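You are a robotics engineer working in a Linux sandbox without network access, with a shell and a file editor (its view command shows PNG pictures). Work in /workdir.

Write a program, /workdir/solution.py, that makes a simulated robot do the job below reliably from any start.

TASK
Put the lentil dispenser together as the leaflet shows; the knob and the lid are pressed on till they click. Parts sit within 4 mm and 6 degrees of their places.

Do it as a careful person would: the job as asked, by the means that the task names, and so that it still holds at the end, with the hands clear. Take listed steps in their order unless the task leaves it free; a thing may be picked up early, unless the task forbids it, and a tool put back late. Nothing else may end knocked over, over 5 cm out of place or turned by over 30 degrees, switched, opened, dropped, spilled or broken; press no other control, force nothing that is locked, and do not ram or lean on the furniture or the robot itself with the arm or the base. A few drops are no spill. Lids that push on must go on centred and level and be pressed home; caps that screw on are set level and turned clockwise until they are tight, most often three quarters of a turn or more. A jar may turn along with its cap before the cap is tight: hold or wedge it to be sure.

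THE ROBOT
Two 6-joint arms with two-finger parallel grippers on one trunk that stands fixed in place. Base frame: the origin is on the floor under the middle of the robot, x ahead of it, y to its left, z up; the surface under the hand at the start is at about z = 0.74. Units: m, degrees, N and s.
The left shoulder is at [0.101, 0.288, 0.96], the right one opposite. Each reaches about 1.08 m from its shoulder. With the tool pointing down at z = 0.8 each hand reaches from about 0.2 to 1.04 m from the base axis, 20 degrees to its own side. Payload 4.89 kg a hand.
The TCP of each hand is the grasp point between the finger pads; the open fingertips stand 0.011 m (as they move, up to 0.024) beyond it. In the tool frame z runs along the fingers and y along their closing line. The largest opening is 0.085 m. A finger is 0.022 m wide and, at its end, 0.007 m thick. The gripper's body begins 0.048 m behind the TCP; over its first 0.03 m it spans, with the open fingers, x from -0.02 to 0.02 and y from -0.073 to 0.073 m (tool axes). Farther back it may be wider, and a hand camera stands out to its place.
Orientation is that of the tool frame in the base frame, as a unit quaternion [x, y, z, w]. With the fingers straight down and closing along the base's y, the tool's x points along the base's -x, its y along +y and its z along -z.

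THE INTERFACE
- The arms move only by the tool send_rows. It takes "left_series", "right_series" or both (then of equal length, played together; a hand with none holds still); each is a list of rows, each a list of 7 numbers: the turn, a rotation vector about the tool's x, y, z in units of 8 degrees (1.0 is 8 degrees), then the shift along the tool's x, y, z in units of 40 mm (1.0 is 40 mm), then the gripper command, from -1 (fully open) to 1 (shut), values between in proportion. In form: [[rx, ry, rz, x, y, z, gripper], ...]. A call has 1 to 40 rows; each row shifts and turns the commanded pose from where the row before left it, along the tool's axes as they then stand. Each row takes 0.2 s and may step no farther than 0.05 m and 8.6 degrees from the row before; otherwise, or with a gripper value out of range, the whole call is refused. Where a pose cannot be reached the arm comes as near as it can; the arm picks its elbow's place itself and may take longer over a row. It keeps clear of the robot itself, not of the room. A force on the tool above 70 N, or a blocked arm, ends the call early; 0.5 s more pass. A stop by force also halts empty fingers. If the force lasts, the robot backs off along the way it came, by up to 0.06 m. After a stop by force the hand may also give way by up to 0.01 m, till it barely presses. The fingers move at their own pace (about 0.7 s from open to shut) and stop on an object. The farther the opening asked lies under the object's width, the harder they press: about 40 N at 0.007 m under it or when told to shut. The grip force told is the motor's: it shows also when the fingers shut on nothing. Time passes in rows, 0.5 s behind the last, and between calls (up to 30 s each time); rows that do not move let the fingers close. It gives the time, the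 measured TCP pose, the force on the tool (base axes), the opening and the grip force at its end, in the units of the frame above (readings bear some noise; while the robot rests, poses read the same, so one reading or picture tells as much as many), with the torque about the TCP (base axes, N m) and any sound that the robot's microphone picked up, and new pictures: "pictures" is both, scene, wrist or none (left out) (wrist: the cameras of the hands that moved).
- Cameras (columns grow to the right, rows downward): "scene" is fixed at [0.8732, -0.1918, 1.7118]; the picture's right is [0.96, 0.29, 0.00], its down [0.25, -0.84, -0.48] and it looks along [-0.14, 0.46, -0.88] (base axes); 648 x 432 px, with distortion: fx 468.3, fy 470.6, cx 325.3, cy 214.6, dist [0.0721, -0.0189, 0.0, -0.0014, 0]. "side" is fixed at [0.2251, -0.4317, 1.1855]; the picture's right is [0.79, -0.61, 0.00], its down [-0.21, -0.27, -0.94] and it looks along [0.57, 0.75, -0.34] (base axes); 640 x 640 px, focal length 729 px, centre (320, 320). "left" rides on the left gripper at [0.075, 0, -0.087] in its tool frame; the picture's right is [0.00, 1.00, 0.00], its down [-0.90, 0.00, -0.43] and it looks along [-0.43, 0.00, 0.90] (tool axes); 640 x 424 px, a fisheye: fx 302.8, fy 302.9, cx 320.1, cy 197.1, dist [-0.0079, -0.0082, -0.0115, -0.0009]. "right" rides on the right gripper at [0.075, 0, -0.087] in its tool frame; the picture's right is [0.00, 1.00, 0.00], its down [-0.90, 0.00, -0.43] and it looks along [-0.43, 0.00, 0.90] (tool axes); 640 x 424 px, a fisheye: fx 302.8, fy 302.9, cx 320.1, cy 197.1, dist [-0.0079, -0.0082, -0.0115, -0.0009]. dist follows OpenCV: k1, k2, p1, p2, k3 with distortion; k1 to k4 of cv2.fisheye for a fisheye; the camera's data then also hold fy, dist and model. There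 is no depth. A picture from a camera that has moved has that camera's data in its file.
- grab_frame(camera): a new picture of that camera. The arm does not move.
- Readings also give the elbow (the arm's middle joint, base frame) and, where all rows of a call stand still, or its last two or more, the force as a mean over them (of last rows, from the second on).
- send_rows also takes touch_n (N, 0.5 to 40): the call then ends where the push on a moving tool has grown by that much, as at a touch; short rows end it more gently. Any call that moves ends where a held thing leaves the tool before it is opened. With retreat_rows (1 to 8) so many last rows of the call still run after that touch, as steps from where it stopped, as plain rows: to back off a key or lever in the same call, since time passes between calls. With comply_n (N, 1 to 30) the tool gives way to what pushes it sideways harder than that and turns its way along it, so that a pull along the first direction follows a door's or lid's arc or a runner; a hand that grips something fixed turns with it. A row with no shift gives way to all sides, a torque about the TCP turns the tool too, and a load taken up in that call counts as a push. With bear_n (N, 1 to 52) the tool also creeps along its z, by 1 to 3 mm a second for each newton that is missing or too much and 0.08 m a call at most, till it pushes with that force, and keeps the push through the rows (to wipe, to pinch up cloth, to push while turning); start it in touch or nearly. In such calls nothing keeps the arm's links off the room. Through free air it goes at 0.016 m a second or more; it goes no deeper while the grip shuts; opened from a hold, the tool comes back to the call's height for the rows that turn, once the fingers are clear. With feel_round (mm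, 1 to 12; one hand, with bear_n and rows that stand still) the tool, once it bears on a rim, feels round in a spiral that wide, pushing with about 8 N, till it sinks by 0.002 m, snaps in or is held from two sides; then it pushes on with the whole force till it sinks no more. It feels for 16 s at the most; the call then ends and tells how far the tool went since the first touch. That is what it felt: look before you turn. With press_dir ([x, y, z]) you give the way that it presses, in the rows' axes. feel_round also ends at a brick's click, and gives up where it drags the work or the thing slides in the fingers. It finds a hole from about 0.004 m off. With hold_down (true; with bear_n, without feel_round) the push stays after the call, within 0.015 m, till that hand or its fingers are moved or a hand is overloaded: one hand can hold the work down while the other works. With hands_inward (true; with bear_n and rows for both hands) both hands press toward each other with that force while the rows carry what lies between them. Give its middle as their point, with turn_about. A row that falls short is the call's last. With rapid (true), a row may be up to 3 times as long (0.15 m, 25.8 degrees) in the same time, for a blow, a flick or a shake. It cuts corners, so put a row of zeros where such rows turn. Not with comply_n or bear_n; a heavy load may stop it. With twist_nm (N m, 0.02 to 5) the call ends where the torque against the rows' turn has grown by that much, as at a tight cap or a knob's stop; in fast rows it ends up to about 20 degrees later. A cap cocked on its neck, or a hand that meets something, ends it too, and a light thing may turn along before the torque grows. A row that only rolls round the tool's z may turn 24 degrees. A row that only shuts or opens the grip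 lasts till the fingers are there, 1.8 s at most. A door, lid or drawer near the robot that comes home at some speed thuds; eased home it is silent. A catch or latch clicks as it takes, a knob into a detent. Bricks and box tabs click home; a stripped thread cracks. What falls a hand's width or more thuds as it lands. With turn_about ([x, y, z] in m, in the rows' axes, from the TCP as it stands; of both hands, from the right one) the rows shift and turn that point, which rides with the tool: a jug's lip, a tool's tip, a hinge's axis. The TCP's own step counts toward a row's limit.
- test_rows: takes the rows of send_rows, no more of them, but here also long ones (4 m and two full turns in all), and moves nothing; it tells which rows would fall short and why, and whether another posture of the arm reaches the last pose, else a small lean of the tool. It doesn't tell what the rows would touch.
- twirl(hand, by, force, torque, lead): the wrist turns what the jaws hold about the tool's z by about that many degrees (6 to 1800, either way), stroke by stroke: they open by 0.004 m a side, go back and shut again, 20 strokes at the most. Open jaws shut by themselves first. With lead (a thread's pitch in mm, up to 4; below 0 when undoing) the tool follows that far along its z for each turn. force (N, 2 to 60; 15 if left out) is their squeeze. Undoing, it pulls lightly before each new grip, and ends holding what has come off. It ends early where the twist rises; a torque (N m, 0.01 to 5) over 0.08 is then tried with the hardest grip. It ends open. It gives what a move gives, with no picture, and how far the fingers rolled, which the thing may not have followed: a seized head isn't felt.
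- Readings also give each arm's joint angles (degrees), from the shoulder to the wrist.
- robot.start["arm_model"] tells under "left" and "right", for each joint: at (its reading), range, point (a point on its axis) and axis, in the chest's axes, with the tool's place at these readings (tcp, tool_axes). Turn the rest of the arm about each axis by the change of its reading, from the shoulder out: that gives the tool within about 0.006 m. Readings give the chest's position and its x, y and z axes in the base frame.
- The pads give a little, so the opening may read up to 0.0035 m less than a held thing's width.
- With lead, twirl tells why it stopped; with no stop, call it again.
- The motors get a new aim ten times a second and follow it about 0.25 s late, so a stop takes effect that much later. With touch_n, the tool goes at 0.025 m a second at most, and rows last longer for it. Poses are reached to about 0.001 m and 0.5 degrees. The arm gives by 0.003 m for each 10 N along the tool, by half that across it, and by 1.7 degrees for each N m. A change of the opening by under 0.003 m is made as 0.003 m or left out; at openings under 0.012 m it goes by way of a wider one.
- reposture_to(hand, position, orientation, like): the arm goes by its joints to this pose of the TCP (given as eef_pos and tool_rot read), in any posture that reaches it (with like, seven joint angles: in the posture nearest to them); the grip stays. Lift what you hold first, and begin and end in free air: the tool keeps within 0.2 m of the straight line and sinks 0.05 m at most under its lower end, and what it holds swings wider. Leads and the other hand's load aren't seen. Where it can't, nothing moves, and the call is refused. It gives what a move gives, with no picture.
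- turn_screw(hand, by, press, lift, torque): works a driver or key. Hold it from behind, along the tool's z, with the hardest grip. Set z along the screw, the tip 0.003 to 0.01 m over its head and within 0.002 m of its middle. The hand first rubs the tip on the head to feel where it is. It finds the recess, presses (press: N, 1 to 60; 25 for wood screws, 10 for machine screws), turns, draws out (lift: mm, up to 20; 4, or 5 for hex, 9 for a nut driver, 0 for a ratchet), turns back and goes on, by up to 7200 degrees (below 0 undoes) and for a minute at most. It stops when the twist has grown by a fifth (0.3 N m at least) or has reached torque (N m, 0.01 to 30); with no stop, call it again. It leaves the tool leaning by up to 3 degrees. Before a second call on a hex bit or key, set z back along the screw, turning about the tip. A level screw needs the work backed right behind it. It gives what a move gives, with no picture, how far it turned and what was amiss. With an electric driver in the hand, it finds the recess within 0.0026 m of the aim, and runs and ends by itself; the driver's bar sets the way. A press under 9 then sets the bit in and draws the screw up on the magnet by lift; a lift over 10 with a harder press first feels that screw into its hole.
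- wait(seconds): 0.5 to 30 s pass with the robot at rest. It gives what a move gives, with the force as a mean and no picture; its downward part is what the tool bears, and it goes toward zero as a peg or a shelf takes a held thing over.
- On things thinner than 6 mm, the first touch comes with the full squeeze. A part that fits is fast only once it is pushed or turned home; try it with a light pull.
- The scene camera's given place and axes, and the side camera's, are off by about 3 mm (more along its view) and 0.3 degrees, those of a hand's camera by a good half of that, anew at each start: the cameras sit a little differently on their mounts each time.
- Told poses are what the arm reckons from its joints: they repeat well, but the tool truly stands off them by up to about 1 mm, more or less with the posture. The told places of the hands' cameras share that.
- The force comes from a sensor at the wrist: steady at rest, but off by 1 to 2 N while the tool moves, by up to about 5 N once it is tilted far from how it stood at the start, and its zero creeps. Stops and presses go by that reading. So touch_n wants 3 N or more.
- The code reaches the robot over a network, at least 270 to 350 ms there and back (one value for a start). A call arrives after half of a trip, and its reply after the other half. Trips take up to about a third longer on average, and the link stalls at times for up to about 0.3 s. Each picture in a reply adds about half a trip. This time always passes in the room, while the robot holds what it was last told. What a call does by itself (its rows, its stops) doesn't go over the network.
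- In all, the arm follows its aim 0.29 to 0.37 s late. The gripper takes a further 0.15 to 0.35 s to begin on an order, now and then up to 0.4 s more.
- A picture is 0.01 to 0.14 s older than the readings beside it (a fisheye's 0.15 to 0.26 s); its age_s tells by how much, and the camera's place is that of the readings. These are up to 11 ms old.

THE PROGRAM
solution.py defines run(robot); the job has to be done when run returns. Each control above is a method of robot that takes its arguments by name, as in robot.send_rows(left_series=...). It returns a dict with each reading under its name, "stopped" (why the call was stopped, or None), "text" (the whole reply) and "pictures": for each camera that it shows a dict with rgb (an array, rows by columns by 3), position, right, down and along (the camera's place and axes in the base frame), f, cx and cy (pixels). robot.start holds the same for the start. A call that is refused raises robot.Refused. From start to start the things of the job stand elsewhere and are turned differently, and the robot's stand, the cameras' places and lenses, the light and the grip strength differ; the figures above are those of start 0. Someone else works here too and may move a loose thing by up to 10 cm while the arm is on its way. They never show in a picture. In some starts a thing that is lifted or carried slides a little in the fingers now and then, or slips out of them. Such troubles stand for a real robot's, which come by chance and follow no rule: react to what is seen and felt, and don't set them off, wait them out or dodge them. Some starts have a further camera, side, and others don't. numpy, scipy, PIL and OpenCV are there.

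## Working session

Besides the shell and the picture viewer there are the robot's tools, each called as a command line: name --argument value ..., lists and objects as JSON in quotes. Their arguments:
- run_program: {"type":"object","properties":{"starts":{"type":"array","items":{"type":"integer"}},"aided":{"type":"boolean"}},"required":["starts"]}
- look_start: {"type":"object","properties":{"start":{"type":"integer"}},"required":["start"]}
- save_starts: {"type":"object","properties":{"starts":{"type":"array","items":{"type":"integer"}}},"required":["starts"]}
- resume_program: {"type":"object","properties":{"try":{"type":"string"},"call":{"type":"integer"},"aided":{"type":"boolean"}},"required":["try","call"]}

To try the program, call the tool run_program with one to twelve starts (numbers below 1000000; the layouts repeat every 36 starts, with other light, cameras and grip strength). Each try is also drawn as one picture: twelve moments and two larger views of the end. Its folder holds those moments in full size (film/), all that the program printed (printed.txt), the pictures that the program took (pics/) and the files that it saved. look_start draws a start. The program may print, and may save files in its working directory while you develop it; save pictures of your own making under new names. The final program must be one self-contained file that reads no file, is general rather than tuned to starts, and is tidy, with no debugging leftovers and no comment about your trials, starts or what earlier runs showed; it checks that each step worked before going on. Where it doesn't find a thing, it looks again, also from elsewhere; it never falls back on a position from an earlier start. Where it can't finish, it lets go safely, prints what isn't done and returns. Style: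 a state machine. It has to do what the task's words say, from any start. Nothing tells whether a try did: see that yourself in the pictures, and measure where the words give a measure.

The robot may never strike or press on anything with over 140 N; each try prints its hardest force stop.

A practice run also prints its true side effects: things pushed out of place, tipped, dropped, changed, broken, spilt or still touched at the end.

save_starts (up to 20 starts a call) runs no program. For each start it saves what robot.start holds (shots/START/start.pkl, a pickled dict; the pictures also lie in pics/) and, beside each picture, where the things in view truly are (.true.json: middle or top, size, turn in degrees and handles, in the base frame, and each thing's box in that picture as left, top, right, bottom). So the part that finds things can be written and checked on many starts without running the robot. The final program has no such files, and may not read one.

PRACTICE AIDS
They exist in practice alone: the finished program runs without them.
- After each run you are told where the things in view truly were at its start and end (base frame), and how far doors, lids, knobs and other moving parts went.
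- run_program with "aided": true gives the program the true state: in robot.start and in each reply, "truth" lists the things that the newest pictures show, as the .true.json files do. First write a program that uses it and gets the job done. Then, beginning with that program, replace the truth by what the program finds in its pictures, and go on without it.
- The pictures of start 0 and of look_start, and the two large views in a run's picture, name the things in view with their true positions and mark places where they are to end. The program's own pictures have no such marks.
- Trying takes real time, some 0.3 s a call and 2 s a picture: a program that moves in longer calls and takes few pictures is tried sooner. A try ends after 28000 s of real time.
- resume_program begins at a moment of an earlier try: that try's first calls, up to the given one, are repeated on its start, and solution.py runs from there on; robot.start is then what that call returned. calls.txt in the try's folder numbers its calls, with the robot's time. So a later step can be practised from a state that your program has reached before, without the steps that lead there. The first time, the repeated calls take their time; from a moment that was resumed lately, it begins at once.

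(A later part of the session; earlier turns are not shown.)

```bash
cd /workdir; cat src/c_arm.py src/d_vision.py
```

```text
# -------------------------------------------------------------------- arms

DOWN = pose(rotation=np.diag([-1.0, 1.0, -1.0]))
UPPER_ARM, FOREARM = 0.425, 0.392


class Trouble(Exception):
    """A step did not come off; the text says what was seen or felt."""


class Dropped(Trouble):
    pass


def tool_pose(position, yaw, lean=0.0):
    """The tool pointing down, its camera looking toward the heading yaw, its tip leaning on that way."""
    return pose(position) @ turn(Z, yaw) @ turn(Y, -lean) @ DOWN


def between(A, B, shares, laps=0):
    """Tool poses on the straight way from A to B, with lean and yaw changing evenly."""
    leans, yaws = [], []
    for T in (A, B):
        lean = align(-Z, T[:3, 2])
        leans.append(Rotation.from_matrix(lean[:3, :3]).as_rotvec())
        yaws.append(heading((lean.T @ T @ DOWN)[:3, 0]))
    s = np.asarray(shares)[:, None]
    yaw = yaws[0] + s * (wrapped(yaws[1] - yaws[0]) + 360 * laps)
    rotations = Rotation.from_rotvec((1 - s) * leans[0] + s * leans[1]) * Rotation.from_rotvec(np.radians(yaw) * Z)
    poses = np.tile(np.eye(4), (len(s), 1, 1))
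    poses[:, :3, :3] = rotations.as_matrix() @ DOWN[:3, :3]
    poses[:, :3, 3] = (1 - s) * A[:3, 3] + s * B[:3, 3]
    return poses


def strides(A, B, step, degrees, laps=0):
    """How many strides of at most this length and turn the way from A to B takes."""
    way = between(A, B, np.linspace(0, 1, 9), laps)
    turned = 8 * max(angle(a, b) for a, b in zip(way, way[1:]))
    return max(distance(A, B) / step, turned / degrees)


def line(A, B, step, degrees=5.0, laps=0):
    count = max(1, int(np.ceil(strides(A, B, step, degrees, laps))))
    return between(A, B, np.arange(1, count + 1) / count, laps)


def glide(A, B, step=0.04, laps=0):
    """Poses for the rows from A to B, starting and ending gently so that corners are not cut."""
    needed = strides(A, B, step, 8.0, laps)
    for count in range(1, 200):
        paces = np.minimum(1, 0.35 * np.minimum(np.arange(count) + 1, count - np.arange(count)))
        if paces.sum() >= needed:
            return between(A, B, np.cumsum(paces) / paces.sum(), laps)


@dataclass
class Posture:
    """What an arm needs for a batch of tool poses."""
    slack: np.ndarray           # reach to spare in m, below zero out of reach or beyond a joint's range
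    roll: np.ndarray            # the last joint's angle
    knuckles: np.ndarray        # the middles of the wrist joints and of the forearm


class Arm:
    def __init__(self, robot, side):
        self.robot, self.side = robot, side
        self.sign = 1 if side == 'left' else -1
        self.base = np.array([0.06, 0.42 * self.sign, 0.96])
        self.rest = tool_pose((0.5, 0.6 if side == 'left' else -0.3, 1.05), 0)
        self.mount = np.zeros(3)        # how the camera sits off its told place
        self.clicked = False
        self.read(robot.start)
        self.aim, self.opening = self.tool, OPEN

    def read(self, reply):
        def reading(name):
            return reply.get(f'{self.side}_{name}')

        self.tool = pose(reading('eef_pos'), Rotation.from_quat(reading('tool_rot')).as_matrix())
        self.gap = reading('finger_gap')
        mean = reading('mean force')
        self.force = np.array(reading('contact_force') if mean is None else mean, float)

    def posture(self, tools):
        """Inverse kinematics with the elbow up."""
        tools = np.reshape(tools, (-1, 4, 4))
        x, z = tools[:, :3, 0], tools[:, :3, 2]
        wrist = tools[:, :3, 3] - 0.242 * z
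        reach = wrist - self.base
        pan = np.arctan2(reach[:, 1], reach[:, 0]) + self.sign * np.arcsin(0.134 / np.maximum(norm(reach[:, :2]), 0.2))
        ahead = np.c_[np.cos(pan), np.sin(pan), np.zeros_like(pan)]
        across = np.cross(Z, ahead)
        link = unit(np.cross(z, across))
        inner = wrist - 0.1 * link
        span = np.hypot(dot(inner - self.base, ahead), inner[:, 2] - self.base[2])
        roll = np.degrees(np.arctan2(dot(np.cross(-link, x), z), dot(-link, x)))
        fine = (np.abs(roll) < 170) & (np.abs(dot(z, across)) < 0.85) & (z[:, 2] < 0.05) & (span > 0.25)
        slack = np.where(fine, UPPER_ARM + FOREARM - 0.008 - span, -1.0)
        forearm = inner + self.sign * 0.134 * across
        return Posture(slack, roll, np.stack([wrist, inner, forearm], axis=1))

    def rows(self, poses):
        rows, last = [], self.aim
        for T in poses:
            twist = twist_between(last, T)
            rows.append([*(np.degrees(twist[3:]) / 8), *(twist[:3] / 0.04), 1 - 2 * self.opening / OPEN])
            last = T
        return np.clip(rows, -4, 4).tolist()

    def note(self, reply, poses, free):
        """Takes in a reply and keeps the commanded pose in step with the robot's."""
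        self.read(reply)
        self.aim = poses[-1]
        if reply['stopped'] or free and (distance(self.aim, self.tool) > 3 * MM or angle(self.aim, self.tool) > 1.5):
            self.aim = self.tool
        elif free:
            self.aim = twisted(self.aim, 0.4 * twist_between(self.aim, self.tool))

    def follow(self, poses, free=True, **options):
        """Goes through the poses, a row each; tells whether a touch ended the way."""
        for first in range(0, len(poses), 40):
            last = first + 40 >= len(poses)
            reply = send({self: poses[first:first + 40]}, free and last, **options)
            if reply['stopped']:
                return True
        return False

    def reach(self, goal):
        """Goes straight to a pose, and makes up for what the joints fall short of it."""
        self.follow([*glide(self.aim, goal, 0.02), goal])
        for _ in range(3):
            if distance(self.tool, goal) > 0.5 * MM or angle(self.tool, goal) > 0.4:
                self.follow([goal @ inverse(self.tool) @ self.aim] * 2, free=False)
        if distance(self.tool, goal) > 3 * MM:
            raise Trouble(f'the {self.side} hand fell short of its aim')

    def feel(self, step, touch_n):
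        """Goes by this step unless it meets something first; tells whether it did."""
        return self.follow(line(self.aim, moved(self.aim, step), 5 * MM), free=False, touch_n=touch_n)

    def steady_force(self):
        self.follow([self.aim] * 3, free=False)
        return self.force

    def set_gap(self, opening):
        self.opening = float(np.clip(opening, 0, OPEN))
        self.follow([self.aim] * 2, free=False)

    def look(self):
        return View(self.robot.grab_frame(camera=self.side)['pictures'][self.side], self)


def send(ways, free, **options):
    """One call of send_rows for the given arms' poses; raises where it ends other than by a sought touch."""
    robot = next(iter(ways)).robot
    reply = robot.send_rows(**{f'{arm.side}_series': arm.rows(poses) for arm, poses in ways.items()}, **options)
    for arm, poses in ways.items():
        arm.note(reply, poses, free)
        arm.clicked |= bool(re.search('heard:.*(snap|click)', reply['text']))
    why = reply['stopped']
    if why and 'left the tool' in why:
        raise Dropped('the part left the fingers')
    if why and 'as was asked' not in why:
        raise Trouble(f'the arm was stopped: {why}')
    return reply


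# ------------------------------------------------------------------ vision

TABLE_Z, BOARD_Z = 0.74, 0.756
BOARD_SIZE = np.array([0.30, 0.77])
CAMERA = pose((0.075, 0, -0.0875), turn(Y, -25.49)[:3, :3] @ turn(Z, 90)[:3, :3])     # in the tool frame


class View:
    """A picture with its camera's place and, for a hand camera, the hand as it then stood."""

    def __init__(self, picture, arm=None):
        self.picture, self.arm = picture, arm
        axes = np.array([picture['right'], picture['down'], picture['along']], float).T
        self.told = pose(picture['position'], Rotation.from_matrix(axes).as_matrix())
        self.image = cv2.GaussianBlur(picture['rgb'].astype(np.float32), (0, 0), 0.7)
        self.tool = self.told @ inverse(CAMERA)
        self.hands = [(gripper_at(arm.gap)[2], self.tool)] if arm else []
        self.floor = 0.25 * float(np.percentile(self.image[::4, ::4], 75))      # contrast is judged above this

    @property
    def camera(self):
        return self.told @ shift(*self.arm.mount) if self.arm else self.told

    def pixels(self, q):
        """Where points given in the camera's frame show."""
        picture = self.picture
        k = picture.get('dist', np.zeros(5))
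        off_axis = np.maximum(norm(q[..., :2]), 1e-9)
        t = np.arctan2(off_axis, q[..., 2])
        if picture.get('model') == 'fisheye':
            r = np.where(t < 1.08, t * (1 + t ** 2 * (k[0] + t ** 2 * (k[1] + t ** 2 * (k[2] + t ** 2 * k[3])))), 9)
        else:
            r = np.tan(np.minimum(t, 0.9))
            r = r * (1 + r ** 2 * (k[0] + r ** 2 * k[1]))
        focal = (picture['f'], picture.get('fy', picture['f']))
        return q[..., :2] * (r / off_axis)[..., None] * focal + (picture['cx'], picture['cy'])

    def project(self, points):
        return self.pixels(apply(inverse(self.camera), points))

    def framed(self, pixels, border=5):
        height, width = self.image.shape[:2]
        return ((pixels > border) & (pixels < (width - border, height - border))).all(-1)

    def sample(self, pixels, image=None):
        pixels = pixels.astype(np.float32)
        return cv2.remap(self.image if image is None else image, pixels[..., 0], pixels[..., 1], cv2.INTER_LINEAR)

    def rays(self, step):
        """The directions, in the frame of a hand's camera, of every step-th pixel."""
        height, width = self.image.shape[:2]
        middle = (self.picture['cx'], self.picture['cy'])
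        grid = np.stack(np.meshgrid(np.arange(step // 2, width, step), np.arange(step // 2, height, step)), -1) - middle
        angles = np.linspace(0, 1.07, 200)
        radii = self.pixels(np.c_[np.sin(angles), 0 * angles, np.cos(angles)])[:, 0] - middle[0]
        t = np.interp(norm(grid), radii, angles)[..., None]
        return np.concatenate([unit(grid) * np.sin(t), np.cos(t)], -1)

    @cached_property
    def open(self):
        """A mask that is zero where the hand's own fingers show."""
        if self.arm is None:
            return np.ones(self.image.shape[:2], np.float32)
        rays, eye = self.rays(4), CAMERA @ shift(*self.arm.mount)
        covered = self.hands[0][0].hides(eye[:3, 3], apply(eye, rays.reshape(-1, 3))).reshape(rays.shape[:2])
        mask = cv2.resize(np.float32(~covered), self.image.shape[1::-1], interpolation=cv2.INTER_NEAREST)
        return cv2.erode(mask, np.ones((15, 15), np.uint8))

    def shows(self, point):
        pixel = self.project(point[None, None])
        return bool(self.framed(pixel, 20).all() and self.sample(pixel, self.open).all())

    def plan(self, corner, size, cell, height):
        """The picture as seen from above on a level plane (rows along x), and where that is valid."""
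        x, y = np.meshgrid(*(c + cell * np.arange(n) for c, n in zip(corner, size)), indexing='ij')
        pixels = self.project(np.stack([x, y, np.full_like(x, height)], -1))
        return self.sample(pixels), self.sample(pixels, self.open) * self.framed(pixels)


def best_views(views, point):
    """The nearest views of a point, all from one hand, since the two arms do not quite agree."""
    near = sorted((view for view in views if view.shows(point)), key=lambda view: norm(view.camera[:3, 3] - point))
    return [view for view in near if view.arm is near[0].arm][:3]


def warmth(rgb):
    return (rgb[..., 0] - rgb[..., 2]) / (rgb[..., 0] + rgb[..., 2] + 12)


def find_board(views):
    """The board's pose, as the rectangle that is warmer in colour than what lies round it, and by how much."""
    corner, cell, size = np.array([0.3, -0.6]), 5 * MM, (200, 360)
    inner = np.round(BOARD_SIZE / cell).astype(int) // 2 * 2 + 1
    contrast, weight = 0, 1e-6
    for view in views:
        rgb, valid = view.plan(corner, size, cell, BOARD_Z)
        layers = np.dstack([warmth(rgb) * valid, valid])
        core, whole, wide = (cv2.boxFilter(layers, -1, tuple(inner[::-1] + extra), normalize=False,
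                                           borderType=cv2.BORDER_CONSTANT) for extra in (-10, 0, 10))
        rim, surround = whole - core, wide - whole
        seen = np.minimum(rim[..., 1], surround[..., 1])
        contrast += seen * (rim[..., 0] / (rim[..., 1] + 1) - surround[..., 0] / (surround[..., 1] + 1))
        weight += seen
    score = contrast / (weight + 1000)
    best = np.unravel_index(score.argmax(), size)
    return shift(*(corner + cell * np.array(best)), BOARD_Z), float(score[best])


@dataclass(eq=False)
class Thing:
    name: str
    shape: Shape
    pose: np.ndarray = None     # None while it is not known where it is
    seated: bool = False

    def at(self, T):
        return Thing(self.name, self.shape, T)

    @property
    def centre(self):
        return apply(self.pose, self.shape.mesh.centre)

    @property
    def blocks(self):
        return self.shape.blocks.at(self.pose)


@dataclass
class Trace:
    """Points on the edges of a thing that should show in a view, in the thing's frame."""
    thing: Thing
    view: View
    points: np.ndarray
    directions: np.ndarray
    inward: np.ndarray          # +1 or -1 on the outline, by the side that the thing is on; else 0
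    trust: np.ndarray           # how surely an edge shows there


GUESSES = np.vstack([np.zeros(6), 3.4 * qmc.Halton(6, scramble=False).random(61)[1:] - 1.7])


class Fit:
    """The motion that pulls some things, as one body, onto the edges that some views show.

    slop is how far they may be off, along and about the axes of frame; others are the things that may hide them.
    """

    def __init__(self, things, slop, views, others=(), frame=None):
        self.things, self.slop, self.views, self.others = things, slop, views, others
        self.frame = pose(things[0].centre) if frame is None else frame
        self.twist = np.zeros(6)
        self.retrace()

    @property
    def motion(self):
        return twisted(self.frame, self.twist) @ inverse(self.frame)

    @property
    def pose(self):
        return self.motion @ self.things[0].pose

    def retrace(self):
        self.traces = [trace for trace in starmap(self.trace, product(self.things, self.views)) if trace]

    def trace(self, thing, view):
        T, mesh, eye = self.motion @ thing.pose, thing.shape.mesh, view.camera[:3, 3]
        own_eye = apply(inverse(T), eye)
        pixel = norm(own_eye - mesh.centre) / view.picture['f']
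        if not view.framed(view.project(apply(T, mesh.corners))).any():
            return None
        points, directions = mesh.contour(own_eye, max(3 * pixel, mesh.radius / 25))
        across = np.cross(unit(points - own_eye), directions)
        world = apply(T, points)
        shown = (norm(across) > 0.3) & view.framed(view.project(world), 8)
        covers = [(other.shape.mesh, self.motion @ other.pose) for other in self.things if other is not thing]
        for cover, place in covers + [(other.shape.mesh, other.pose) for other in self.others] + view.hands:
            to_cover, to_own = apply(place, cover.centre) - eye, apply(T, mesh.centre) - eye
            apart = np.radians(angle_between(to_cover, to_own))
            if apart < 1.2 * (cover.radius / norm(to_cover) + mesh.radius / norm(to_own)):
                shown[shown] = ~cover.hides(apply(inverse(place), eye), apply(inverse(place), world[shown]))
        if shown.sum() < 12:
            return None
        points, across = points[shown], unit(across[shown])
        sides = [mesh.depth(own_eye, points + side * 1.5 * pixel * across) < 9 for side in (1, -1)]
        inward = sides[0].astype(int) - sides[1]
        trust = np.where(inward != 0, 1.0, (sides[0] & sides[1]) * (0.0 if thing.shape.tone == 'dark' else 0.4))
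        return Trace(thing, view, points, directions[shown], inward, trust)

    def measure(self, trace, radius):
        """How far off, in pixels, the nearest fitting edge lies at each point, and how plain it is.

        Also gives the points, and how many pixels each goes across its edge for a shift along x, y and z.
        """
        view, T = trace.view, self.motion @ trace.thing.pose
        points, along, camera = apply(T, trace.points), trace.directions @ T[:3, :3].T, view.camera
        across = unit(np.cross(points - camera[:3, 3], along))
        pixels, ahead, aside = view.project(np.stack([points, points + 1e-5 * along, points + 1e-5 * across]))
        tangent = unit(ahead - pixels)
        normal = tangent[:, ::-1] * (1, -1)
        gain = dot(aside - pixels, normal) / 1e-5
        normal *= np.sign(gain)[:, None]
        steps = 0.5 * np.arange(-int(2 * radius) - 3, int(2 * radius) + 4)
        comb = pixels[:, None] + steps[:, None] * normal[:, None]
        strands = [view.sample(comb + k * tangent[:, None]) for k in (-1.5, 0, 1.5)]
        profile = sum(strands) / 3
        rise = (profile[:, 4:] - profile[:, :-4])
        level = profile[:, 2:-2].mean(2) + view.floor
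        strength = norm(rise) / level
        lengthwise = norm(strands[2] - strands[0])[:, 2:-2] / level
        if trace.thing.shape.tone == 'dark':
            strength = strength * (rise.sum(2) * trace.inward[:, None] <= 0)
        before, here, after = strength[:, :-2], strength[:, 1:-1], strength[:, 2:]
        plain = np.clip((here - 0.8 * lengthwise[:, 1:-1]) / 0.16, 0, 1.5) * ((here >= before) & (here > after))
        at = np.arange(len(points)), (plain * np.exp(-1.2 * (steps[3:-3] / radius) ** 2)).argmax(1)
        peak = 0.5 * (before - after)[at] / np.minimum((before - 2 * here + after)[at], -1e-6)
        offset = steps[3:-3][at[1]] + 0.5 * np.clip(peak, -0.5, 0.5)
        return offset, np.minimum(plain[at], 1), points, across * np.abs(gain)[:, None]

    def refine(self, radii):
        """A step of weighted least squares for each radius, in pixels, within which edges are looked for."""
        for radius in radii:
            frame = twisted(self.frame, self.twist)
            matrix, pull = np.diag(self.slop ** -2), -self.twist / self.slop ** 2
            for trace in self.traces:
                offset, plain, points, gain = self.measure(trace, radius)
                weight = 0.5 * np.sqrt(plain * (0.15 + trace.trust)) / (1 + (offset / (0.3 * radius + 0.2)) ** 2)
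                rows = np.c_[gain @ frame[:3, :3], np.cross(points - frame[:3, 3], gain) @ frame[:3, :3]]
                rows = rows * weight[:, None]
                matrix, pull = matrix + rows.T @ rows, pull + rows.T @ (offset * weight)
            self.twist = self.twist + np.linalg.solve(matrix, pull)

    def settle(self, tries=1):
        """Refines so many guesses from within the slop, and goes on with the best."""
        results = []
        for guess in GUESSES[:tries]:
            self.twist = guess * self.slop
            self.refine((6, 4, 3, 2.5, 2))
            results.append((self.score() - 0.002 * norm(self.twist / self.slop) ** 2, self.twist))
        self.twist = max(results, key=lambda result: result[0])[1]
        self.retrace()
        self.refine((3, 2, 2, 1.5))
        return self

    def score(self):
        """The share of the edges in sight that the pictures bear out."""
        found, expected = 0.0, 6.0
        for trace in self.traces:
            offset, plain, _, _ = self.measure(trace, 2)
            found += trace.trust @ (plain * np.exp(-0.5 * (offset / 1.1) ** 4))
            expected += trace.trust.sum()
        return found / expected


def aim_camera(arm, views):
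    """Finds how the camera sits on its mount from the open finger pads in its pictures; tells how well that fits."""
    arm.mount, own = np.zeros(3), [copy(view) for view in views]
    for view in own:
        view.told, view.hands = CAMERA, []
    fit = Fit([Thing('pads', PADS, np.eye(4))], spread(1.8, 1.8, 3, 0.01, 0.01, 0.01), own).settle(60)
    arm.mount = -fit.twist[:3] @ CAMERA[:3, :3]
    return fit


BINS = 8                        # directions of edges
TONES = ('dark', 'red', 'pale')


def features(view, board):
    """For each pixel: how plainly a level edge of each heading runs there, how well it has each tone, and 1."""
    image = view.image
    gx, gy = (cv2.Sobel(image, -1, *order) / 4 for order in ((1, 0), (0, 1)))
    xx, yy, xy = dot(gx, gx), dot(gy, gy), dot(gx, gy)
    slant = 0.5 * np.arctan2(2 * xy, xx - yy)[..., None]
    strength = np.sqrt(np.hypot(2 * xy, xx - yy)) / (image.mean(2) + view.floor)
    rays = view.rays(1) @ view.camera[:3, :3].T
    tangent = np.cos(slant) * np.gradient(rays, axis=0) - np.sin(slant) * np.gradient(rays, axis=1)
    plane = np.cross(rays, tangent)
    course = np.arctan2(plane[..., 0], -plane[..., 1])
    plain = np.clip((strength - 0.05) / 0.2, 0, 1)
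    layers = [cv2.dilate(np.float32(plain * np.cos(course - np.pi * k / BINS) ** 12), np.ones((3, 3), np.uint8))
              for k in range(BINS)]
    layers = [cv2.GaussianBlur(layer - 0.5 * sum(layers) / BINS, (0, 0), 1.0) for layer in layers]
    rgb, valid = view.plan(board[:2, 3] - BOARD_SIZE / 2, (30, 77), 0.01, BOARD_Z)
    wood = rgb[valid > 0] if (valid > 0).sum() > 50 else image.reshape(-1, 3)
    red, green, blue = np.moveaxis(image / np.median(wood[warmth(wood) >= np.median(warmth(wood))], axis=0), -1, 0)
    tones = ((0.5 - red) / 0.2, (red - 1.6 * green) / 0.12, (blue - 1.15) / 0.3)
    return np.float32(np.dstack([*layers, *np.clip(tones, 0, 1), 1 + 0 * red]) * view.open[..., None])


class Chart:
    """What some views agree on, level by level above the table: the ground on which parts are searched for."""
    CELL, LEVEL = 2.5 * MM, 4 * MM

    def __init__(self, views, board):
        self.views, self.maps = views, [features(view, board) for view in views]
        self.corner, self.size = board[:2, 3] - (0.27, 0.6), (270, 500)
        self.levels = {}

    def level(self, index):
        if index not in self.levels:
            x, y = np.meshgrid(*(c + self.CELL * (5 * np.arange(n // 5) + 2) for c, n in zip(self.corner, self.size)),
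                               indexing='ij')
            points = np.stack([x, y, np.full_like(x, TABLE_Z + self.LEVEL * index)], -1)
            total = 0
            for view, layers in zip(self.views, self.maps):
                pixels, reach = view.project(points), norm(points - view.camera[:3, 3])
                inside = cv2.erode(np.float32(view.framed(pixels)), np.ones((3, 3), np.uint8))
                pixels, weight = (cv2.resize(np.float32(a), self.size[::-1]) for a in (pixels, inside * (0.3 / reach) ** 4))
                total = total + view.sample(pixels, layers) * weight[..., None]
            self.levels[index] = np.ascontiguousarray(np.moveaxis(total[..., :-1] / (total[..., -1:] + 0.25), -1, 0))
        return self.levels[index]

    def marks(self, shape, T):
        """The marks that a shape in the pose T leaves on the chart: points, their layers and their weights."""
        mesh = shape.mesh
        eye = apply(inverse(T), apply(T, mesh.centre) + 2 * Z)
        points, directions = mesh.contour(eye, mesh.radius / 7)
        directions = directions @ T[:3, :3].T
        level = np.abs(directions[:, 2]) < 0.7
        if shape.tone == 'dark':
            across = unit(np.cross(points - eye, directions @ T[:3, :3])) * 4 * MM
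            level &= np.maximum(mesh.depth(eye, points + across), mesh.depth(eye, points - across)) > 9
        points, courses = apply(T, points[level]), np.arctan2(directions[level, 1], directions[level, 0])
        spots = apply(T, mesh.centre) + mesh.radius * np.array(list(product(*[np.linspace(-0.8, 0.8, 8)] * 2, [0])))
        depth = mesh.depth(eye, apply(inverse(T), spots))
        top = apply(T, eye)
        spots = (top + (spots - top) * depth[:, None])[depth < 9]
        return points, courses, spots if shape.tone in TONES + ('clear',) else spots[:0]

    def search(self, shape, rest, height, region, lean=np.eye(4), count=3):
        """The best (score, pose) of a shape that rests so, turned any way and then leant, in a region (low, high)."""
        points, courses, spots = self.marks(shape, rest)
        tone = BINS + TONES.index(shape.tone if shape.tone in TONES else 'pale')
        turns = rest @ shape.turns @ inverse(rest)
        period = 360 / sum(turns[:, 2, 2] > 0.999)
        step = np.degrees(4 * MM / norm(points[:, :2]).max())
        yaws = [0.0] if period < 20 else np.arange(0, period, period / np.ceil(period / step))
        margin = int(shape.mesh.radius / self.CELL) + 12
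        low, high = (np.clip(((edge - self.corner) / self.CELL).astype(int), margin, np.array(self.size) - margin)
                     for edge in region)
        if (high <= low).any():
            return []
        best, poses = np.full(high - low, -1, np.float32), []
        which = np.zeros(high - low, int)
        for yaw in yaws:
            T = lean @ turn(Z, yaw)
            T = shift(z=height - apply(T @ rest, shape.mesh.corners)[:, 2].min()) @ T
            poses.append(T @ rest)
            layers = np.round((courses + np.radians(yaw)) / np.pi * BINS).astype(int) % BINS
            score = self.gather(apply(T, points), layers, low, high)
            if len(spots):
                score = score * (0.3 + 0.7 * self.gather(apply(T, spots), np.full(len(spots), tone), low, high))
            which[score > best] = len(poses) - 1
            best = np.maximum(best, score)
        found = []
        for _ in range(count):
            i, j = np.unravel_index(best.argmax(), best.shape)
            found.append((float(best[i, j]), shift(*(self.corner + self.CELL * (low + (i, j)))) @ poses[which[i, j]]))
            best[max(0, i - 6):i + 7, max(0, j - 6):j + 7] = -1
        return found

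    def gather(self, points, layers, low, high):
        total = np.zeros(high - low, np.float32)
        cells = np.round(points[:, :2] / self.CELL).astype(int)
        levels = np.round((points[:, 2] - TABLE_Z) / self.LEVEL).astype(int)
        for (i, j), level, layer in zip(cells, levels, layers):
            total += self.level(level)[layer, low[0] + i:high[0] + i, low[1] + j:high[1] + j]
        return total / len(points)
```

```bash
cd /workdir; cat src/e_world.py src/f_plan.py
```

```text
# ------------------------------------------------------ the room and its things

SURE, LIKELY = 0.5, 0.36        # scores of a fit
LOOSE = spread(4, 4, 4, 5, 5, 5)


def lowest(thing):
    corners = apply(thing.pose, thing.shape.mesh.corners)
    return corners[corners[:, 2].argmin()]


def top_side(thing):
    """The direction, in the base frame, of that side of a part which comes nearest to lying up."""
    ups = (thing.pose @ thing.shape.turns)[:, :3, :3] @ unit(np.array(thing.shape.ups)).T
    return max(np.moveaxis(ups, 1, 2).reshape(-1, 3), key=lambda up: up[2])


def lies_flat(thing):
    return angle_between(top_side(thing), Z) < 1


def tipped(thing, tilt, level):
    """The thing turned about its middle and set down on this level."""
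    thing = thing.at(pose(thing.centre) @ tilt @ pose(-thing.centre) @ thing.pose)
    return thing.at(moved(thing.pose, Z * (level - lowest(thing)[2])))


def fit_resting(thing, views, others, doubt=3.0, tries=8):
    """Fits a part that lies flat on something or leans from its lowest point; doubt is in mm."""
    if lies_flat(thing):
        return Fit([thing], spread(doubt, doubt, 0.7, 0.05, 0.05, doubt), views, others).settle(tries)
    return Fit([thing], spread(doubt, doubt, 1, 3, 3, doubt), views, others, pose(lowest(thing))).settle(2 * tries)


def nearest_like(thing, target):
    """Of the poses in which a part looks the same, the one that is nearest to the target."""
    return min(thing.pose @ thing.shape.turns, key=lambda T: angle(T, target))


def misfit(thing, target):
    """How far a part is from a pose, in m and degrees; a round part may be turned about its axis."""
    T, centre = nearest_like(thing, target), thing.shape.mesh.centre
    round_part = thing.name in ('cup', 'wheel', 'knob')
    return (float(norm(apply(T, centre) - apply(target, centre))),
            angle_between(T[:3, 2], target[:3, 2]) if round_part else angle(T, target))


def doubles(thing):
    return [thing.at(thing.pose @ T) for T in (np.eye(4), *thing.shape.doubles)]


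class World:
    def __init__(self, board):
        self.board = Thing('board', BOARD, board)
        self.leaflet = Thing('leaflet', LEAFLET, board @ shift(0.17, 0, TABLE_Z - BOARD_Z))
        self.parts = {name: Thing(name, SHAPES[name.split()[-1]]) for name in ('foot', *SEATS)}
        self.leaflet_doubt = 0.06
        self.cloths = Blocks([], [])
        self.last_seen = {}

    def known(self, without=()):
        return [thing for thing in self.parts.values() if thing.pose is not None and thing not in without]

    def missing(self):
        return [thing for thing in self.parts.values() if thing.pose is None and not thing.seated]

    def dispenser(self):
        return [thing for thing in self.known() if thing.seated]

    def seat(self, thing):
        return self.parts[SEATS[thing.name].carrier].pose @ SEATS[thing.name].place

    def lose(self, thing):
        """Notes that a part is not where it was thought to be; what sits on the foot goes with it."""
        self.last_seen[thing.name] = thing.centre
        for part in self.dispenser() if thing.name == 'foot' else ():
            part.pose = None
        thing.pose, thing.seated = None, False

    def covers(self, without=()):
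        return [self.board, *self.known(without)]

    def furniture(self):
        """The table and the board come first among its blocks."""
        table = block(600, 1500, -756, -16, x=120).at(self.board.pose)
        walls = (block(100, 2400, -756, 1000, x=400) + block(2000, 100, -756, 1000, y=690)).at(self.board.pose)
        leaflet = self.leaflet.blocks.grown((0, self.leaflet_doubt, 0, 0))
        return table + self.board.blocks + walls + leaflet + self.cloths

    def obstacles(self, without=()):
        return sum((thing.blocks for thing in self.known(without)), self.furniture())

    def overhang(self, points):
        """How far each point lies beyond the board's edges, along x and along y."""
        return np.abs(apply(inverse(self.board.pose), points)[..., :2]) - BOARD_SIZE / 2

    def measure_furniture(self, scene, views):
        self.board.pose = Fit([self.board], spread(8, 8, 0.1, 0.01, 0.01, 0.5), views).settle(16).pose
        sheet = self.board.pose @ shift(0.175, 0, TABLE_Z - BOARD_Z)
        y, z = np.meshgrid(np.arange(-0.34, 0.34, 2 * MM), np.arange(0.03, 0.28, 2 * MM))
        pixels = scene.project(apply(sheet @ SHEET_LEAN, np.stack([0 * y, y, z], -1)))
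        grey = np.log(scene.sample(pixels).mean(2) + scene.floor)
        paper = np.percentile(grey, 75, axis=0)
        printed = np.minimum((cv2.dilate(grey, np.ones((9, 9))) - grey > 0.3).mean(0), 0.15)
        sides = np.r_[-np.ones(6), np.ones(6), np.zeros(198), np.ones(6), -np.ones(6)]
        evidence = np.convolve(paper, sides, 'valid') + 0.2 * np.convolve(printed, np.ones(len(sides)), 'valid')
        middle = y[0, evidence.argmax() + len(sides) // 2]
        rough = Fit([self.leaflet.at(sheet @ shift(y=middle))], spread(5, 5, 2, 0.2, 1, 1), [scene]).settle(16)
        fine = Fit([self.leaflet.at(rough.pose)], spread(7, 14, 1, 0.1, 0.5, 0.5), views).settle(60)
        best = max(rough, fine, key=Fit.score)
        if best.score() > LIKELY:
            self.leaflet.pose, self.leaflet_doubt = best.pose, 5 * MM

    def mark_cloth(self, chart):
        """Takes a large red-checked patch beside the board for a heap of cloth."""
        red = np.uint8(chart.level(6)[BINS + TONES.index('red')] > 0.03)
        patches = cv2.findContours(cv2.morphologyEx(red, cv2.MORPH_CLOSE, np.ones((15, 15))),
                                   cv2.RETR_EXTERNAL, cv2.CHAIN_APPROX_NONE)[0]
        for patch in patches:
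            (x, y), (width, depth), yaw = cv2.minAreaRect(np.float32(patch[:, 0, ::-1]))
            place = shift(*(chart.corner + chart.CELL * np.array([x, y])), TABLE_Z) @ turn(Z, yaw)
            width, depth = width * chart.CELL / MM, depth * chart.CELL / MM
            if min(width, depth) > 60 and self.overhang(place[:3, 3])[1] > 0:
                self.cloths += block(width, depth, 0, 50, min(width, depth) / 3).at(place)

    def guesses(self, thing, chart, usual):
        """Poses in which the chart may show a part: upright on the board if usual, else any way and anywhere."""
        shape, middle, half = thing.shape, self.board.pose[:2, 3], BOARD_SIZE / 2
        rests = [shape.resting(up) for up in shape.ups]
        if usual:
            found = chart.search(shape, rests[0], BOARD_Z, (middle - half - 0.02, middle + half + 0.02))
            return [T for _, T in found] + [self.board.pose @ T for T in HOLDERS if shape is SHAPES['post']]
        found = []
        for rest, level in product(rests, (TABLE_Z, TABLE_Z + 8 * MM, BOARD_Z, BOARD_Z + 14 * MM)):
            found += chart.search(shape, rest, level, (middle - half - 0.2, middle + half + 0.2), count=2)
        for out, lean in product((X, -X, Y, -Y), (20, 35)):
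            edge, strip = middle + out[:2] * (half + 0.01), np.where(out[:2], 0.03, half + 0.03)
            found += chart.search(shape, rests[0], TABLE_Z, (edge - strip, edge + strip), turn(np.cross(Z, out), lean), 2)
        found.sort(key=lambda guess: -guess[0])
        return [T for _, T in found if self.vacant(thing.at(T))][:10]

    def vacant(self, thing):
        """Whether no part that has been found, nor the leaflet, stands in a thing's place."""
        solids = sum((other.blocks for other in self.known()), self.leaflet.blocks)
        return solids.room(apply(thing.pose, thing.shape.points)) > -4.5 * MM

    def find(self, chart):
        """Looks for the missing parts, and takes the surest finds first."""
        finds = []
        for usual, needed in ((True, SURE), (False, LIKELY)):
            for thing in self.missing():
                for guess in map(thing.at, self.guesses(thing, chart, usual)):
                    views = best_views(chart.views, guess.centre)
                    fit = max((Fit([twin], LOOSE, views, self.covers()).settle() for twin in doubles(guess)), key=Fit.score)
                    finds.append((fit.score(), thing, fit.pose, views))
            for score, thing, T, views in sorted(finds, key=lambda find: -find[0]):
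                if score > needed and thing.pose is None and self.vacant(thing.at(T)):
                    thing.pose = self.rest(thing.at(T), views).pose

    def rest(self, thing, views):
        """The fit of a part in the way of resting that suits both the views and what lies under it."""
        level, others = align(top_side(thing), Z), self.covers([self.parts[thing.name]])
        flat = tipped(thing, level, BOARD_Z)
        points = apply(flat.pose, thing.shape.points)
        base = points[points[:, 2] < points[:, 2].min() + 3 * MM]
        beyond = self.overhang(base)
        borne = np.float32(base[beyond.max(1) < MM, :2] / MM)
        ways = []
        if len(borne) and cv2.pointPolygonTest(cv2.convexHull(borne), tuple(flat.centre[:2] / MM), True) > -3:
            ways.append(flat)
        if beyond.max(1).min() > -4 * MM:
            ways.append(tipped(thing, level, TABLE_Z))
        for axis in np.flatnonzero((beyond.max(0) > 0) & (beyond.min(0) < 0)):
            out = np.eye(3)[axis] * np.sign(flat.centre - self.board.pose[:3, 3])
            ways += [tipped(flat, turn(np.cross(Z, out), lean), TABLE_Z) for lean in (8, 18, 27, 36)]
        free = Fit([thing], LOOSE, views, others).settle(4)
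        best = max((fit_resting(way, views, others) for way in ways), default=free,
                   key=lambda fit: fit.score() + 0.05 * lies_flat(fit.things[0]))
        raised = lowest(thing.at(free.pose))[2] > BOARD_Z + 7 * MM or angle_between(top_side(thing.at(free.pose)), Z) > 10
        return free if raised and free.score() > best.score() + 0.08 else best


# ---------------------------------------------------------------- planning

def clearance(arm, tool, gap, obstacles, load=None):
    """The room that the hand at this pose and opening, its wrist and its load's points have."""
    points = gripper_at(gap)[1]
    points = apply(tool, points if load is None else np.vstack([points, load]))
    return min(obstacles.room(points), obstacles.room(arm.posture(tool).knuckles[0], 0.1) - 0.065)


def route(arm, start, goal, gap, obstacles, load=None):
    """The legs (from, to, laps of yaw) of the lowest clear way between two tool poses, or None."""
    at_ends = [clearance(arm, T, gap, obstacles, load) - MM for T in (start, goal)]
    rolls = arm.posture([start, goal]).roll

    def clear(leg):
        poses = line(*leg[:2], 15 * MM, laps=leg[2])
        posture = arm.posture([leg[0], *poses])
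        if posture.slack[1:].min() < -4 * MM or np.abs(np.diff(posture.roll)).max() > 90:
            return False
        for T in poses[np.argsort(np.arange(len(poses)) % 4, kind='stable')]:
            wanted = min(15 * MM, *(room + 0.15 * max(0.0, distance(T, end) - 0.04) if room > 0
                                    else room for room, end in zip(at_ends, (start, goal))))
            if clearance(arm, T, gap, obstacles, load) < wanted:
                return False
        return True

    def via(T, height, pull):
        inward = unit((arm.base - T[:3, 3]) * (1, 1, 0))
        return moved(T, Z * max(0.0, height - T[2, 3]) + inward * pull)

    lowest = min(start[2, 3], goal[2, 3])
    for rise, pulls in sorted(product(np.arange(0, 0.4, 0.03), product((0, 0.04, 0.15), repeat=2)),
                              key=lambda option: option[0] + 2 * sum(option[1])):
        a, b = via(start, lowest + rise, pulls[0]), via(goal, lowest + rise, pulls[1])
        laps = (0, -1, 1) if abs(rolls[0] - rolls[1]) > 90 else (0,)
        across = next((leg for leg in ((a, b, k) for k in laps) if clear(leg)), None)
        if across:
            ends = [leg for leg in ((start, a, 0), (b, goal, 0)) if distance(*leg[:2]) > 0]
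            if all(map(clear, ends)):
                return [leg for leg in ((start, a, 0), across, (b, goal, 0)) if leg is across or distance(*leg[:2]) > 0]
    return None


BACK_OFF = 70 * MM              # from where a hand looks before it closes in
HOVER = 12 * MM                 # how far before its seat's rim a part waits


@dataclass(eq=False)
class Grasp:
    tool: np.ndarray            # in the part's frame
    width: float
    cost: float

    @property
    def openings(self):
        return [min(OPEN, self.width + extra * MM) for extra in (24, 14, 8)]


@lru_cache(maxsize=None)
def grasps(shape):
    """All ways to take a part, but for those that its likeness when turned gives."""
    found = []
    for pinch in shape.pinches:
        level = align(Y, pinch.line) if abs(pinch.line[2]) > 0.5 else turn(Z, heading(pinch.line) - 90)
        for tilt, depth, flip in product(range(0, 360, 15), pinch.depths, (0, 180)):
            width = pinch.width * MM
            tool = pose(np.multiply(pinch.point, MM)) @ level @ turn(Y, tilt) @ turn(Z, flip)
            grasp = Grasp(tool @ shift(z=depth * MM - tip_reach(width)), width,
                          pinch.cost + 0.3 * pinch.depths.index(depth))
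            points = gripper_at(grasp.openings[-1])[1]
            if all(shape.blocks.room(apply(grasp.tool @ shift(z=-back * MM), points)) > 1.5 * MM
                   for back in (0, 8, 16, 28, 44)):
                found.append(grasp)
    return found


@dataclass
class Hold:
    """How a hand holds a part at one place."""
    cost: float
    turn: np.ndarray            # which of the part's like poses the grasp refers to
    tool: np.ndarray
    opening: float


class Station:
    """The holds that an arm can have on a part in a given pose; entry is the shift from where the part comes or goes."""

    def __init__(self, arm, thing, obstacles, entry=30 * MM * Z, best_lean=0.0):
        self.arm, self.thing, self.obstacles, self.entry = arm, thing, obstacles, entry
        self.upstanding = Blocks(obstacles.frames[2:], obstacles.sizes[2:])
        self.grasps, self.holds = grasps(thing.shape), {}
        self.tools = thing.pose @ thing.shape.turns @ np.array([grasp.tool for grasp in self.grasps])[:, None]
        postures = [arm.posture(T) for T in (self.tools, self.tools @ shift(z=-BACK_OFF), pose(entry) @ self.tools)]
        slack = np.min([posture.slack for posture in postures], axis=0).reshape(self.tools.shape[:2])
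        lean = np.degrees(np.arccos(np.clip(-self.tools[..., 2, 2], -1, 1)))
        askew = np.degrees(np.abs(self.tools[..., 2, 1]))
        costs = (((lean - best_lean) / 20) ** 2 + (askew / 15) ** 2 + (postures[0].roll.reshape(lean.shape) / 150) ** 4
                 + np.clip(1 - slack / 0.025, 0, 1))
        self.costs = np.where(slack > 6 * MM, costs, np.inf)

    def hold(self, index):
        """The best hold with that grasp, or None."""
        if index not in self.holds:
            best = None
            for k in np.argsort(self.costs[index]):
                if self.costs[index, k] >= (best.cost if best else np.inf):
                    break
                fit = self.opening(self.grasps[index], self.tools[index, k])
                if fit and (best is None or self.costs[index, k] + fit[0] < best.cost):
                    best = Hold(self.costs[index, k] + fit[0], self.thing.shape.turns[k], self.tools[index, k], fit[1])
            self.holds[index] = best
        return self.holds[index]

    def opening(self, grasp, tool):
        """A cost for how tight it gets round the hand, and the best opening for it; None if there is no room."""
        shut = [tool, moved(tool, self.entry / 2), moved(tool, self.entry)]
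        if any(clearance(self.arm, T, grasp.width, self.obstacles) < 1.2 * MM for T in shut):
            return None
        options = []
        for rank, opening in enumerate(grasp.openings):
            way = [tool @ shift(z=-back) for back in (0, 0.015, 0.04, BACK_OFF)]
            if all(clearance(self.arm, T, opening, self.obstacles) > 1.2 * MM for T in way):
                room = min(clearance(self.arm, T, opening, self.upstanding) for T in way)
                options.append((0.4 * rank + 3 * max(0.0, 1 - room / (8 * MM)), opening))
                if room > 8 * MM:
                    break
        return min(options, default=None)


@dataclass
class Move:
    """Taking a part from one place to another."""
    arm: Arm
    name: str
    grasp: Grasp
    pick: Hold
    put: Hold
    goal: np.ndarray
    cost: float
    final: bool = False         # whether the goal is the part's place in the dispenser


def transfer(start, end, final=False):
    """The best move between two stations of one arm, or None."""
    bounds = start.costs.min(1) + end.costs.min(1) + [grasp.cost for grasp in start.grasps]
    best = None
    for index in np.argsort(bounds):
        if bounds[index] >= (best.cost - 0.5 if best else np.inf):
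            break
        pick = start.hold(index)
        put = pick and end.hold(index)
        if put:
            cost = start.grasps[index].cost + pick.cost + put.cost
            if best is None or cost < best.cost:
                best = Move(start.arm, start.thing.name, start.grasps[index], pick, put, end.thing.pose, cost, final)
    return best


def cheapest(moves):
    return min(filter(None, moves), key=lambda move: move.cost, default=None)


def viewpoint(arm, target, reach, yaw, obstacles):
    """A clear tool pose, turned about so, from which the camera sees the target from that far; or None."""
    options = product((0, 20, -20, 40, -40, 60, -60, 90, -90), (0, 12, 24, 36, 48))
    for more, lean in sorted(options, key=lambda option: abs(option[0]) + 1.2 * option[1]):
        T = tool_pose((0, 0, 0), yaw + more, lean)
        T = moved(T, target - apply(T @ CAMERA @ turn(X, 8), Z * reach))
        if arm.posture(T).slack[0] > 5 * MM and clearance(arm, T, OPEN, obstacles) > 0.02:
            return T
    return None


def holding_pose(housing):
    """The left tool's pose when it holds the housing against the knob: from above, the camera at the back."""
    return housing @ tool_pose((0, 0, 43 * MM), -90)


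def hand_blocks(tool, gap):
    return gripper_at(gap)[0].at(tool)


class Planner:
    def __init__(self, world, left, right):
        self.world, self.left, self.right = world, left, right

    def seat_station(self, thing, carrier, obstacles):
        """The station at a part's seat on a carrier in this pose."""
        seat = SEATS[thing.name]
        entry = -carrier[:3, :3] @ seat.way * (seat.travel * MM + HOVER)
        if thing.name == 'knob':
            obstacles += hand_blocks(holding_pose(carrier), 56 * MM).grown(4 * MM)
            return Station(self.right, thing.at(carrier @ seat.place), obstacles, entry, best_lean=60)
        return Station(self.left, thing.at(carrier @ seat.place), obstacles, entry)

    def next_move(self, thing):
        """The move that brings a part nearer to its place; where other parts are in the way, one of theirs."""
        plan = self.foot_move if thing.name == 'foot' else self.part_move
        move = plan(thing)
        loose = [other for other in self.world.known([thing]) if not other.seated]
        for other in sorted(loose, key=lambda other: norm(other.centre - thing.centre))[:4] if move is None else ():
            where, other.pose = other.pose, None
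            freed = plan(thing)
            other.pose = where
            if freed:
                kept_free = drum(110, 0, 20).at(pose(thing.centre)) + drum(110, 0, 20).at(pose(freed.goal[:3, 3]))
                move = self.to_spot(other, other.shape.ups[0], self.world.obstacles([other]), kept_free)
            if move:
                break
        return move

    def part_move(self, thing):
        """The move to a part's seat, or else to a free spot from where the way is easier."""
        obstacles = self.world.obstacles([thing])
        seat = self.seat_station(thing, self.world.parts[SEATS[thing.name].carrier].pose, obstacles)
        direct = transfer(Station(seat.arm, thing, obstacles), seat, final=True)
        if direct and direct.cost < 4:
            return direct
        move = self.to_spot(thing, thing.shape.ups[0], obstacles, onward=seat)
        if direct and not (move and move.cost < direct.cost):
            return direct
        if move or angle_between(thing.pose[:3, :3] @ thing.shape.ups[0], Z) < 50:
            return move
        sides = sorted(thing.shape.ups[1:], key=lambda up: -up[2])
        return next(filter(None, (self.to_spot(thing, up, obstacles) for up in sides)), None)

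    def to_spot(self, thing, up, obstacles, kept_free=Blocks([], []), onward=None):
        """The best move to a free spot, to lie with that side up; its cost is mostly that of going onward."""
        starts, moves = [Station(arm, thing, obstacles) for arm in (self.left, self.right)], []
        for spot in self.free_spots(thing, up, obstacles + kept_free):
            ends = {start.arm: Station(start.arm, spot, obstacles) for start in starts}
            move = cheapest(transfer(start, ends[start.arm]) for start in starts)
            if move and onward:
                second = transfer(ends[onward.arm], onward)
                move.cost = 0.3 * move.cost + 1 + second.cost if second else np.inf
            if move and move.cost < np.inf:
                moves.append(move)
            if len(moves) >= 6:
                break
        return cheapest(moves)

    def free_spots(self, thing, up, obstacles):
        """A part laid, turned various ways, on the roomiest spots of the board that both arms reach well."""
        board, rest = self.world.board.pose, thing.shape.resting(up)
        radius = norm(apply(rest, thing.shape.mesh.corners)[:, :2]).max()
        xs, ys = (np.arange(radius + 0.02 - half, half - radius - 0.02, 0.01) for half in BOARD_SIZE / 2)
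        points = apply(board, np.array(list(product(xs, ys, [0.01]))))
        room = obstacles.gaps(points, slice(2, None)).min(0) - radius
        far = np.maximum(*(norm((points - arm.base)[:, :2]) for arm in (self.left, self.right)))
        merit = np.where(room > 0.01, np.minimum(room, 0.07) - 0.3 * np.maximum(far - 0.85, 0), -np.inf)
        turns = rest @ thing.shape.turns @ inverse(rest)
        for _ in range(6):
            point = points[merit.argmax()]
            if merit.max() == -np.inf:
                return
            merit[norm(points - point) < 0.06] = -np.inf
            for yaw in range(0, 360 // sum(turns[:, 2, 2] > 0.999), 45):
                yield thing.at(shift(*point[:2], BOARD_Z) @ turn(Z, yaw) @ rest)

    def foot_move(self, foot):
        """The move to the nearest pose of the foot in which both hands can do all steps; it has no grasp if it stays."""
        obstacles = self.world.obstacles([foot])
        start = Station(self.left, foot, obstacles)
        steps = 0.02 * np.arange(-8, 9)
        options = sorted(product(steps, steps, range(-90, 90, 10)),
                         key=lambda option: np.hypot(option[0], option[1]) / 0.05 + abs(option[2]) / 30)
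        for wanted, (x, y, yaw) in product((4.0, 9.0), options):
            place = self.facing(moved(foot.pose @ turn(Z, yaw), (x, y, 0)))
            stays = x == y == yaw == 0
            if self.within_reach(place) and (stays or self.fits(foot.at(place), obstacles)) and self.workable(place, wanted):
                move = (Move(self.left, foot.name, None, None, None, place, 0.0, True) if stays
                        else transfer(start, Station(self.left, foot.at(place), obstacles), final=True))
                if move:
                    return move
        return None

    def facing(self, foot):
        """The foot's pose, told so that the knob's side is the one toward the right arm."""
        return foot if foot[:3, 1] @ (foot[:3, 3] - self.right.base) > 0 else foot @ turn(Z, 180)

    def within_reach(self, place):
        knob = place @ tool_pose((0, -0.03, 0.131), 90, 60)
        lid = [place @ tool_pose((0, 0, 0.31), yaw) for yaw in (0, 90, 180, 270)]
        return self.right.posture(knob).slack[0] > 0.018 and np.median(self.left.posture(lid).slack) > 0.012

    def fits(self, foot, obstacles):
        points = apply(foot.pose, foot.shape.points)
        return self.world.overhang(points).max() < -5 * MM and obstacles.gaps(points, slice(2, None)).min() > 10 * MM

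    def workable(self, place, wanted):
        """Whether, with the foot there, every part near it can be taken and every part put in at no more cost."""
        parts = {name: thing.at(thing.pose) for name, thing in self.world.parts.items()}
        parts['foot'].pose, stations = place, []
        for name, seat in SEATS.items():
            thing, carrier = parts[name], parts[seat.carrier].pose
            others = [other.blocks for other in parts.values() if other is not thing and other.pose is not None]
            obstacles = sum(others, self.world.furniture())
            stations.append((name != 'knob', self.seat_station, thing.at(thing.pose), carrier, obstacles))
            if thing.pose is not None and distance(thing.pose, place) < 0.2:
                stations.append((True, Station, self.right if name == 'knob' else self.left, thing.at(thing.pose), obstacles))
            thing.pose = carrier @ seat.place
        for _, make, *arguments in sorted(stations, key=lambda station: station[0]):
            station = make(*arguments)
            bounds = station.costs.min(1) + [grasp.cost for grasp in station.grasps]
            holds = (station.hold(index) for index in np.argsort(bounds) if bounds[index] < wanted)
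            if not any(hold and hold.cost < wanted for hold in holds):
                return False
        return True
```

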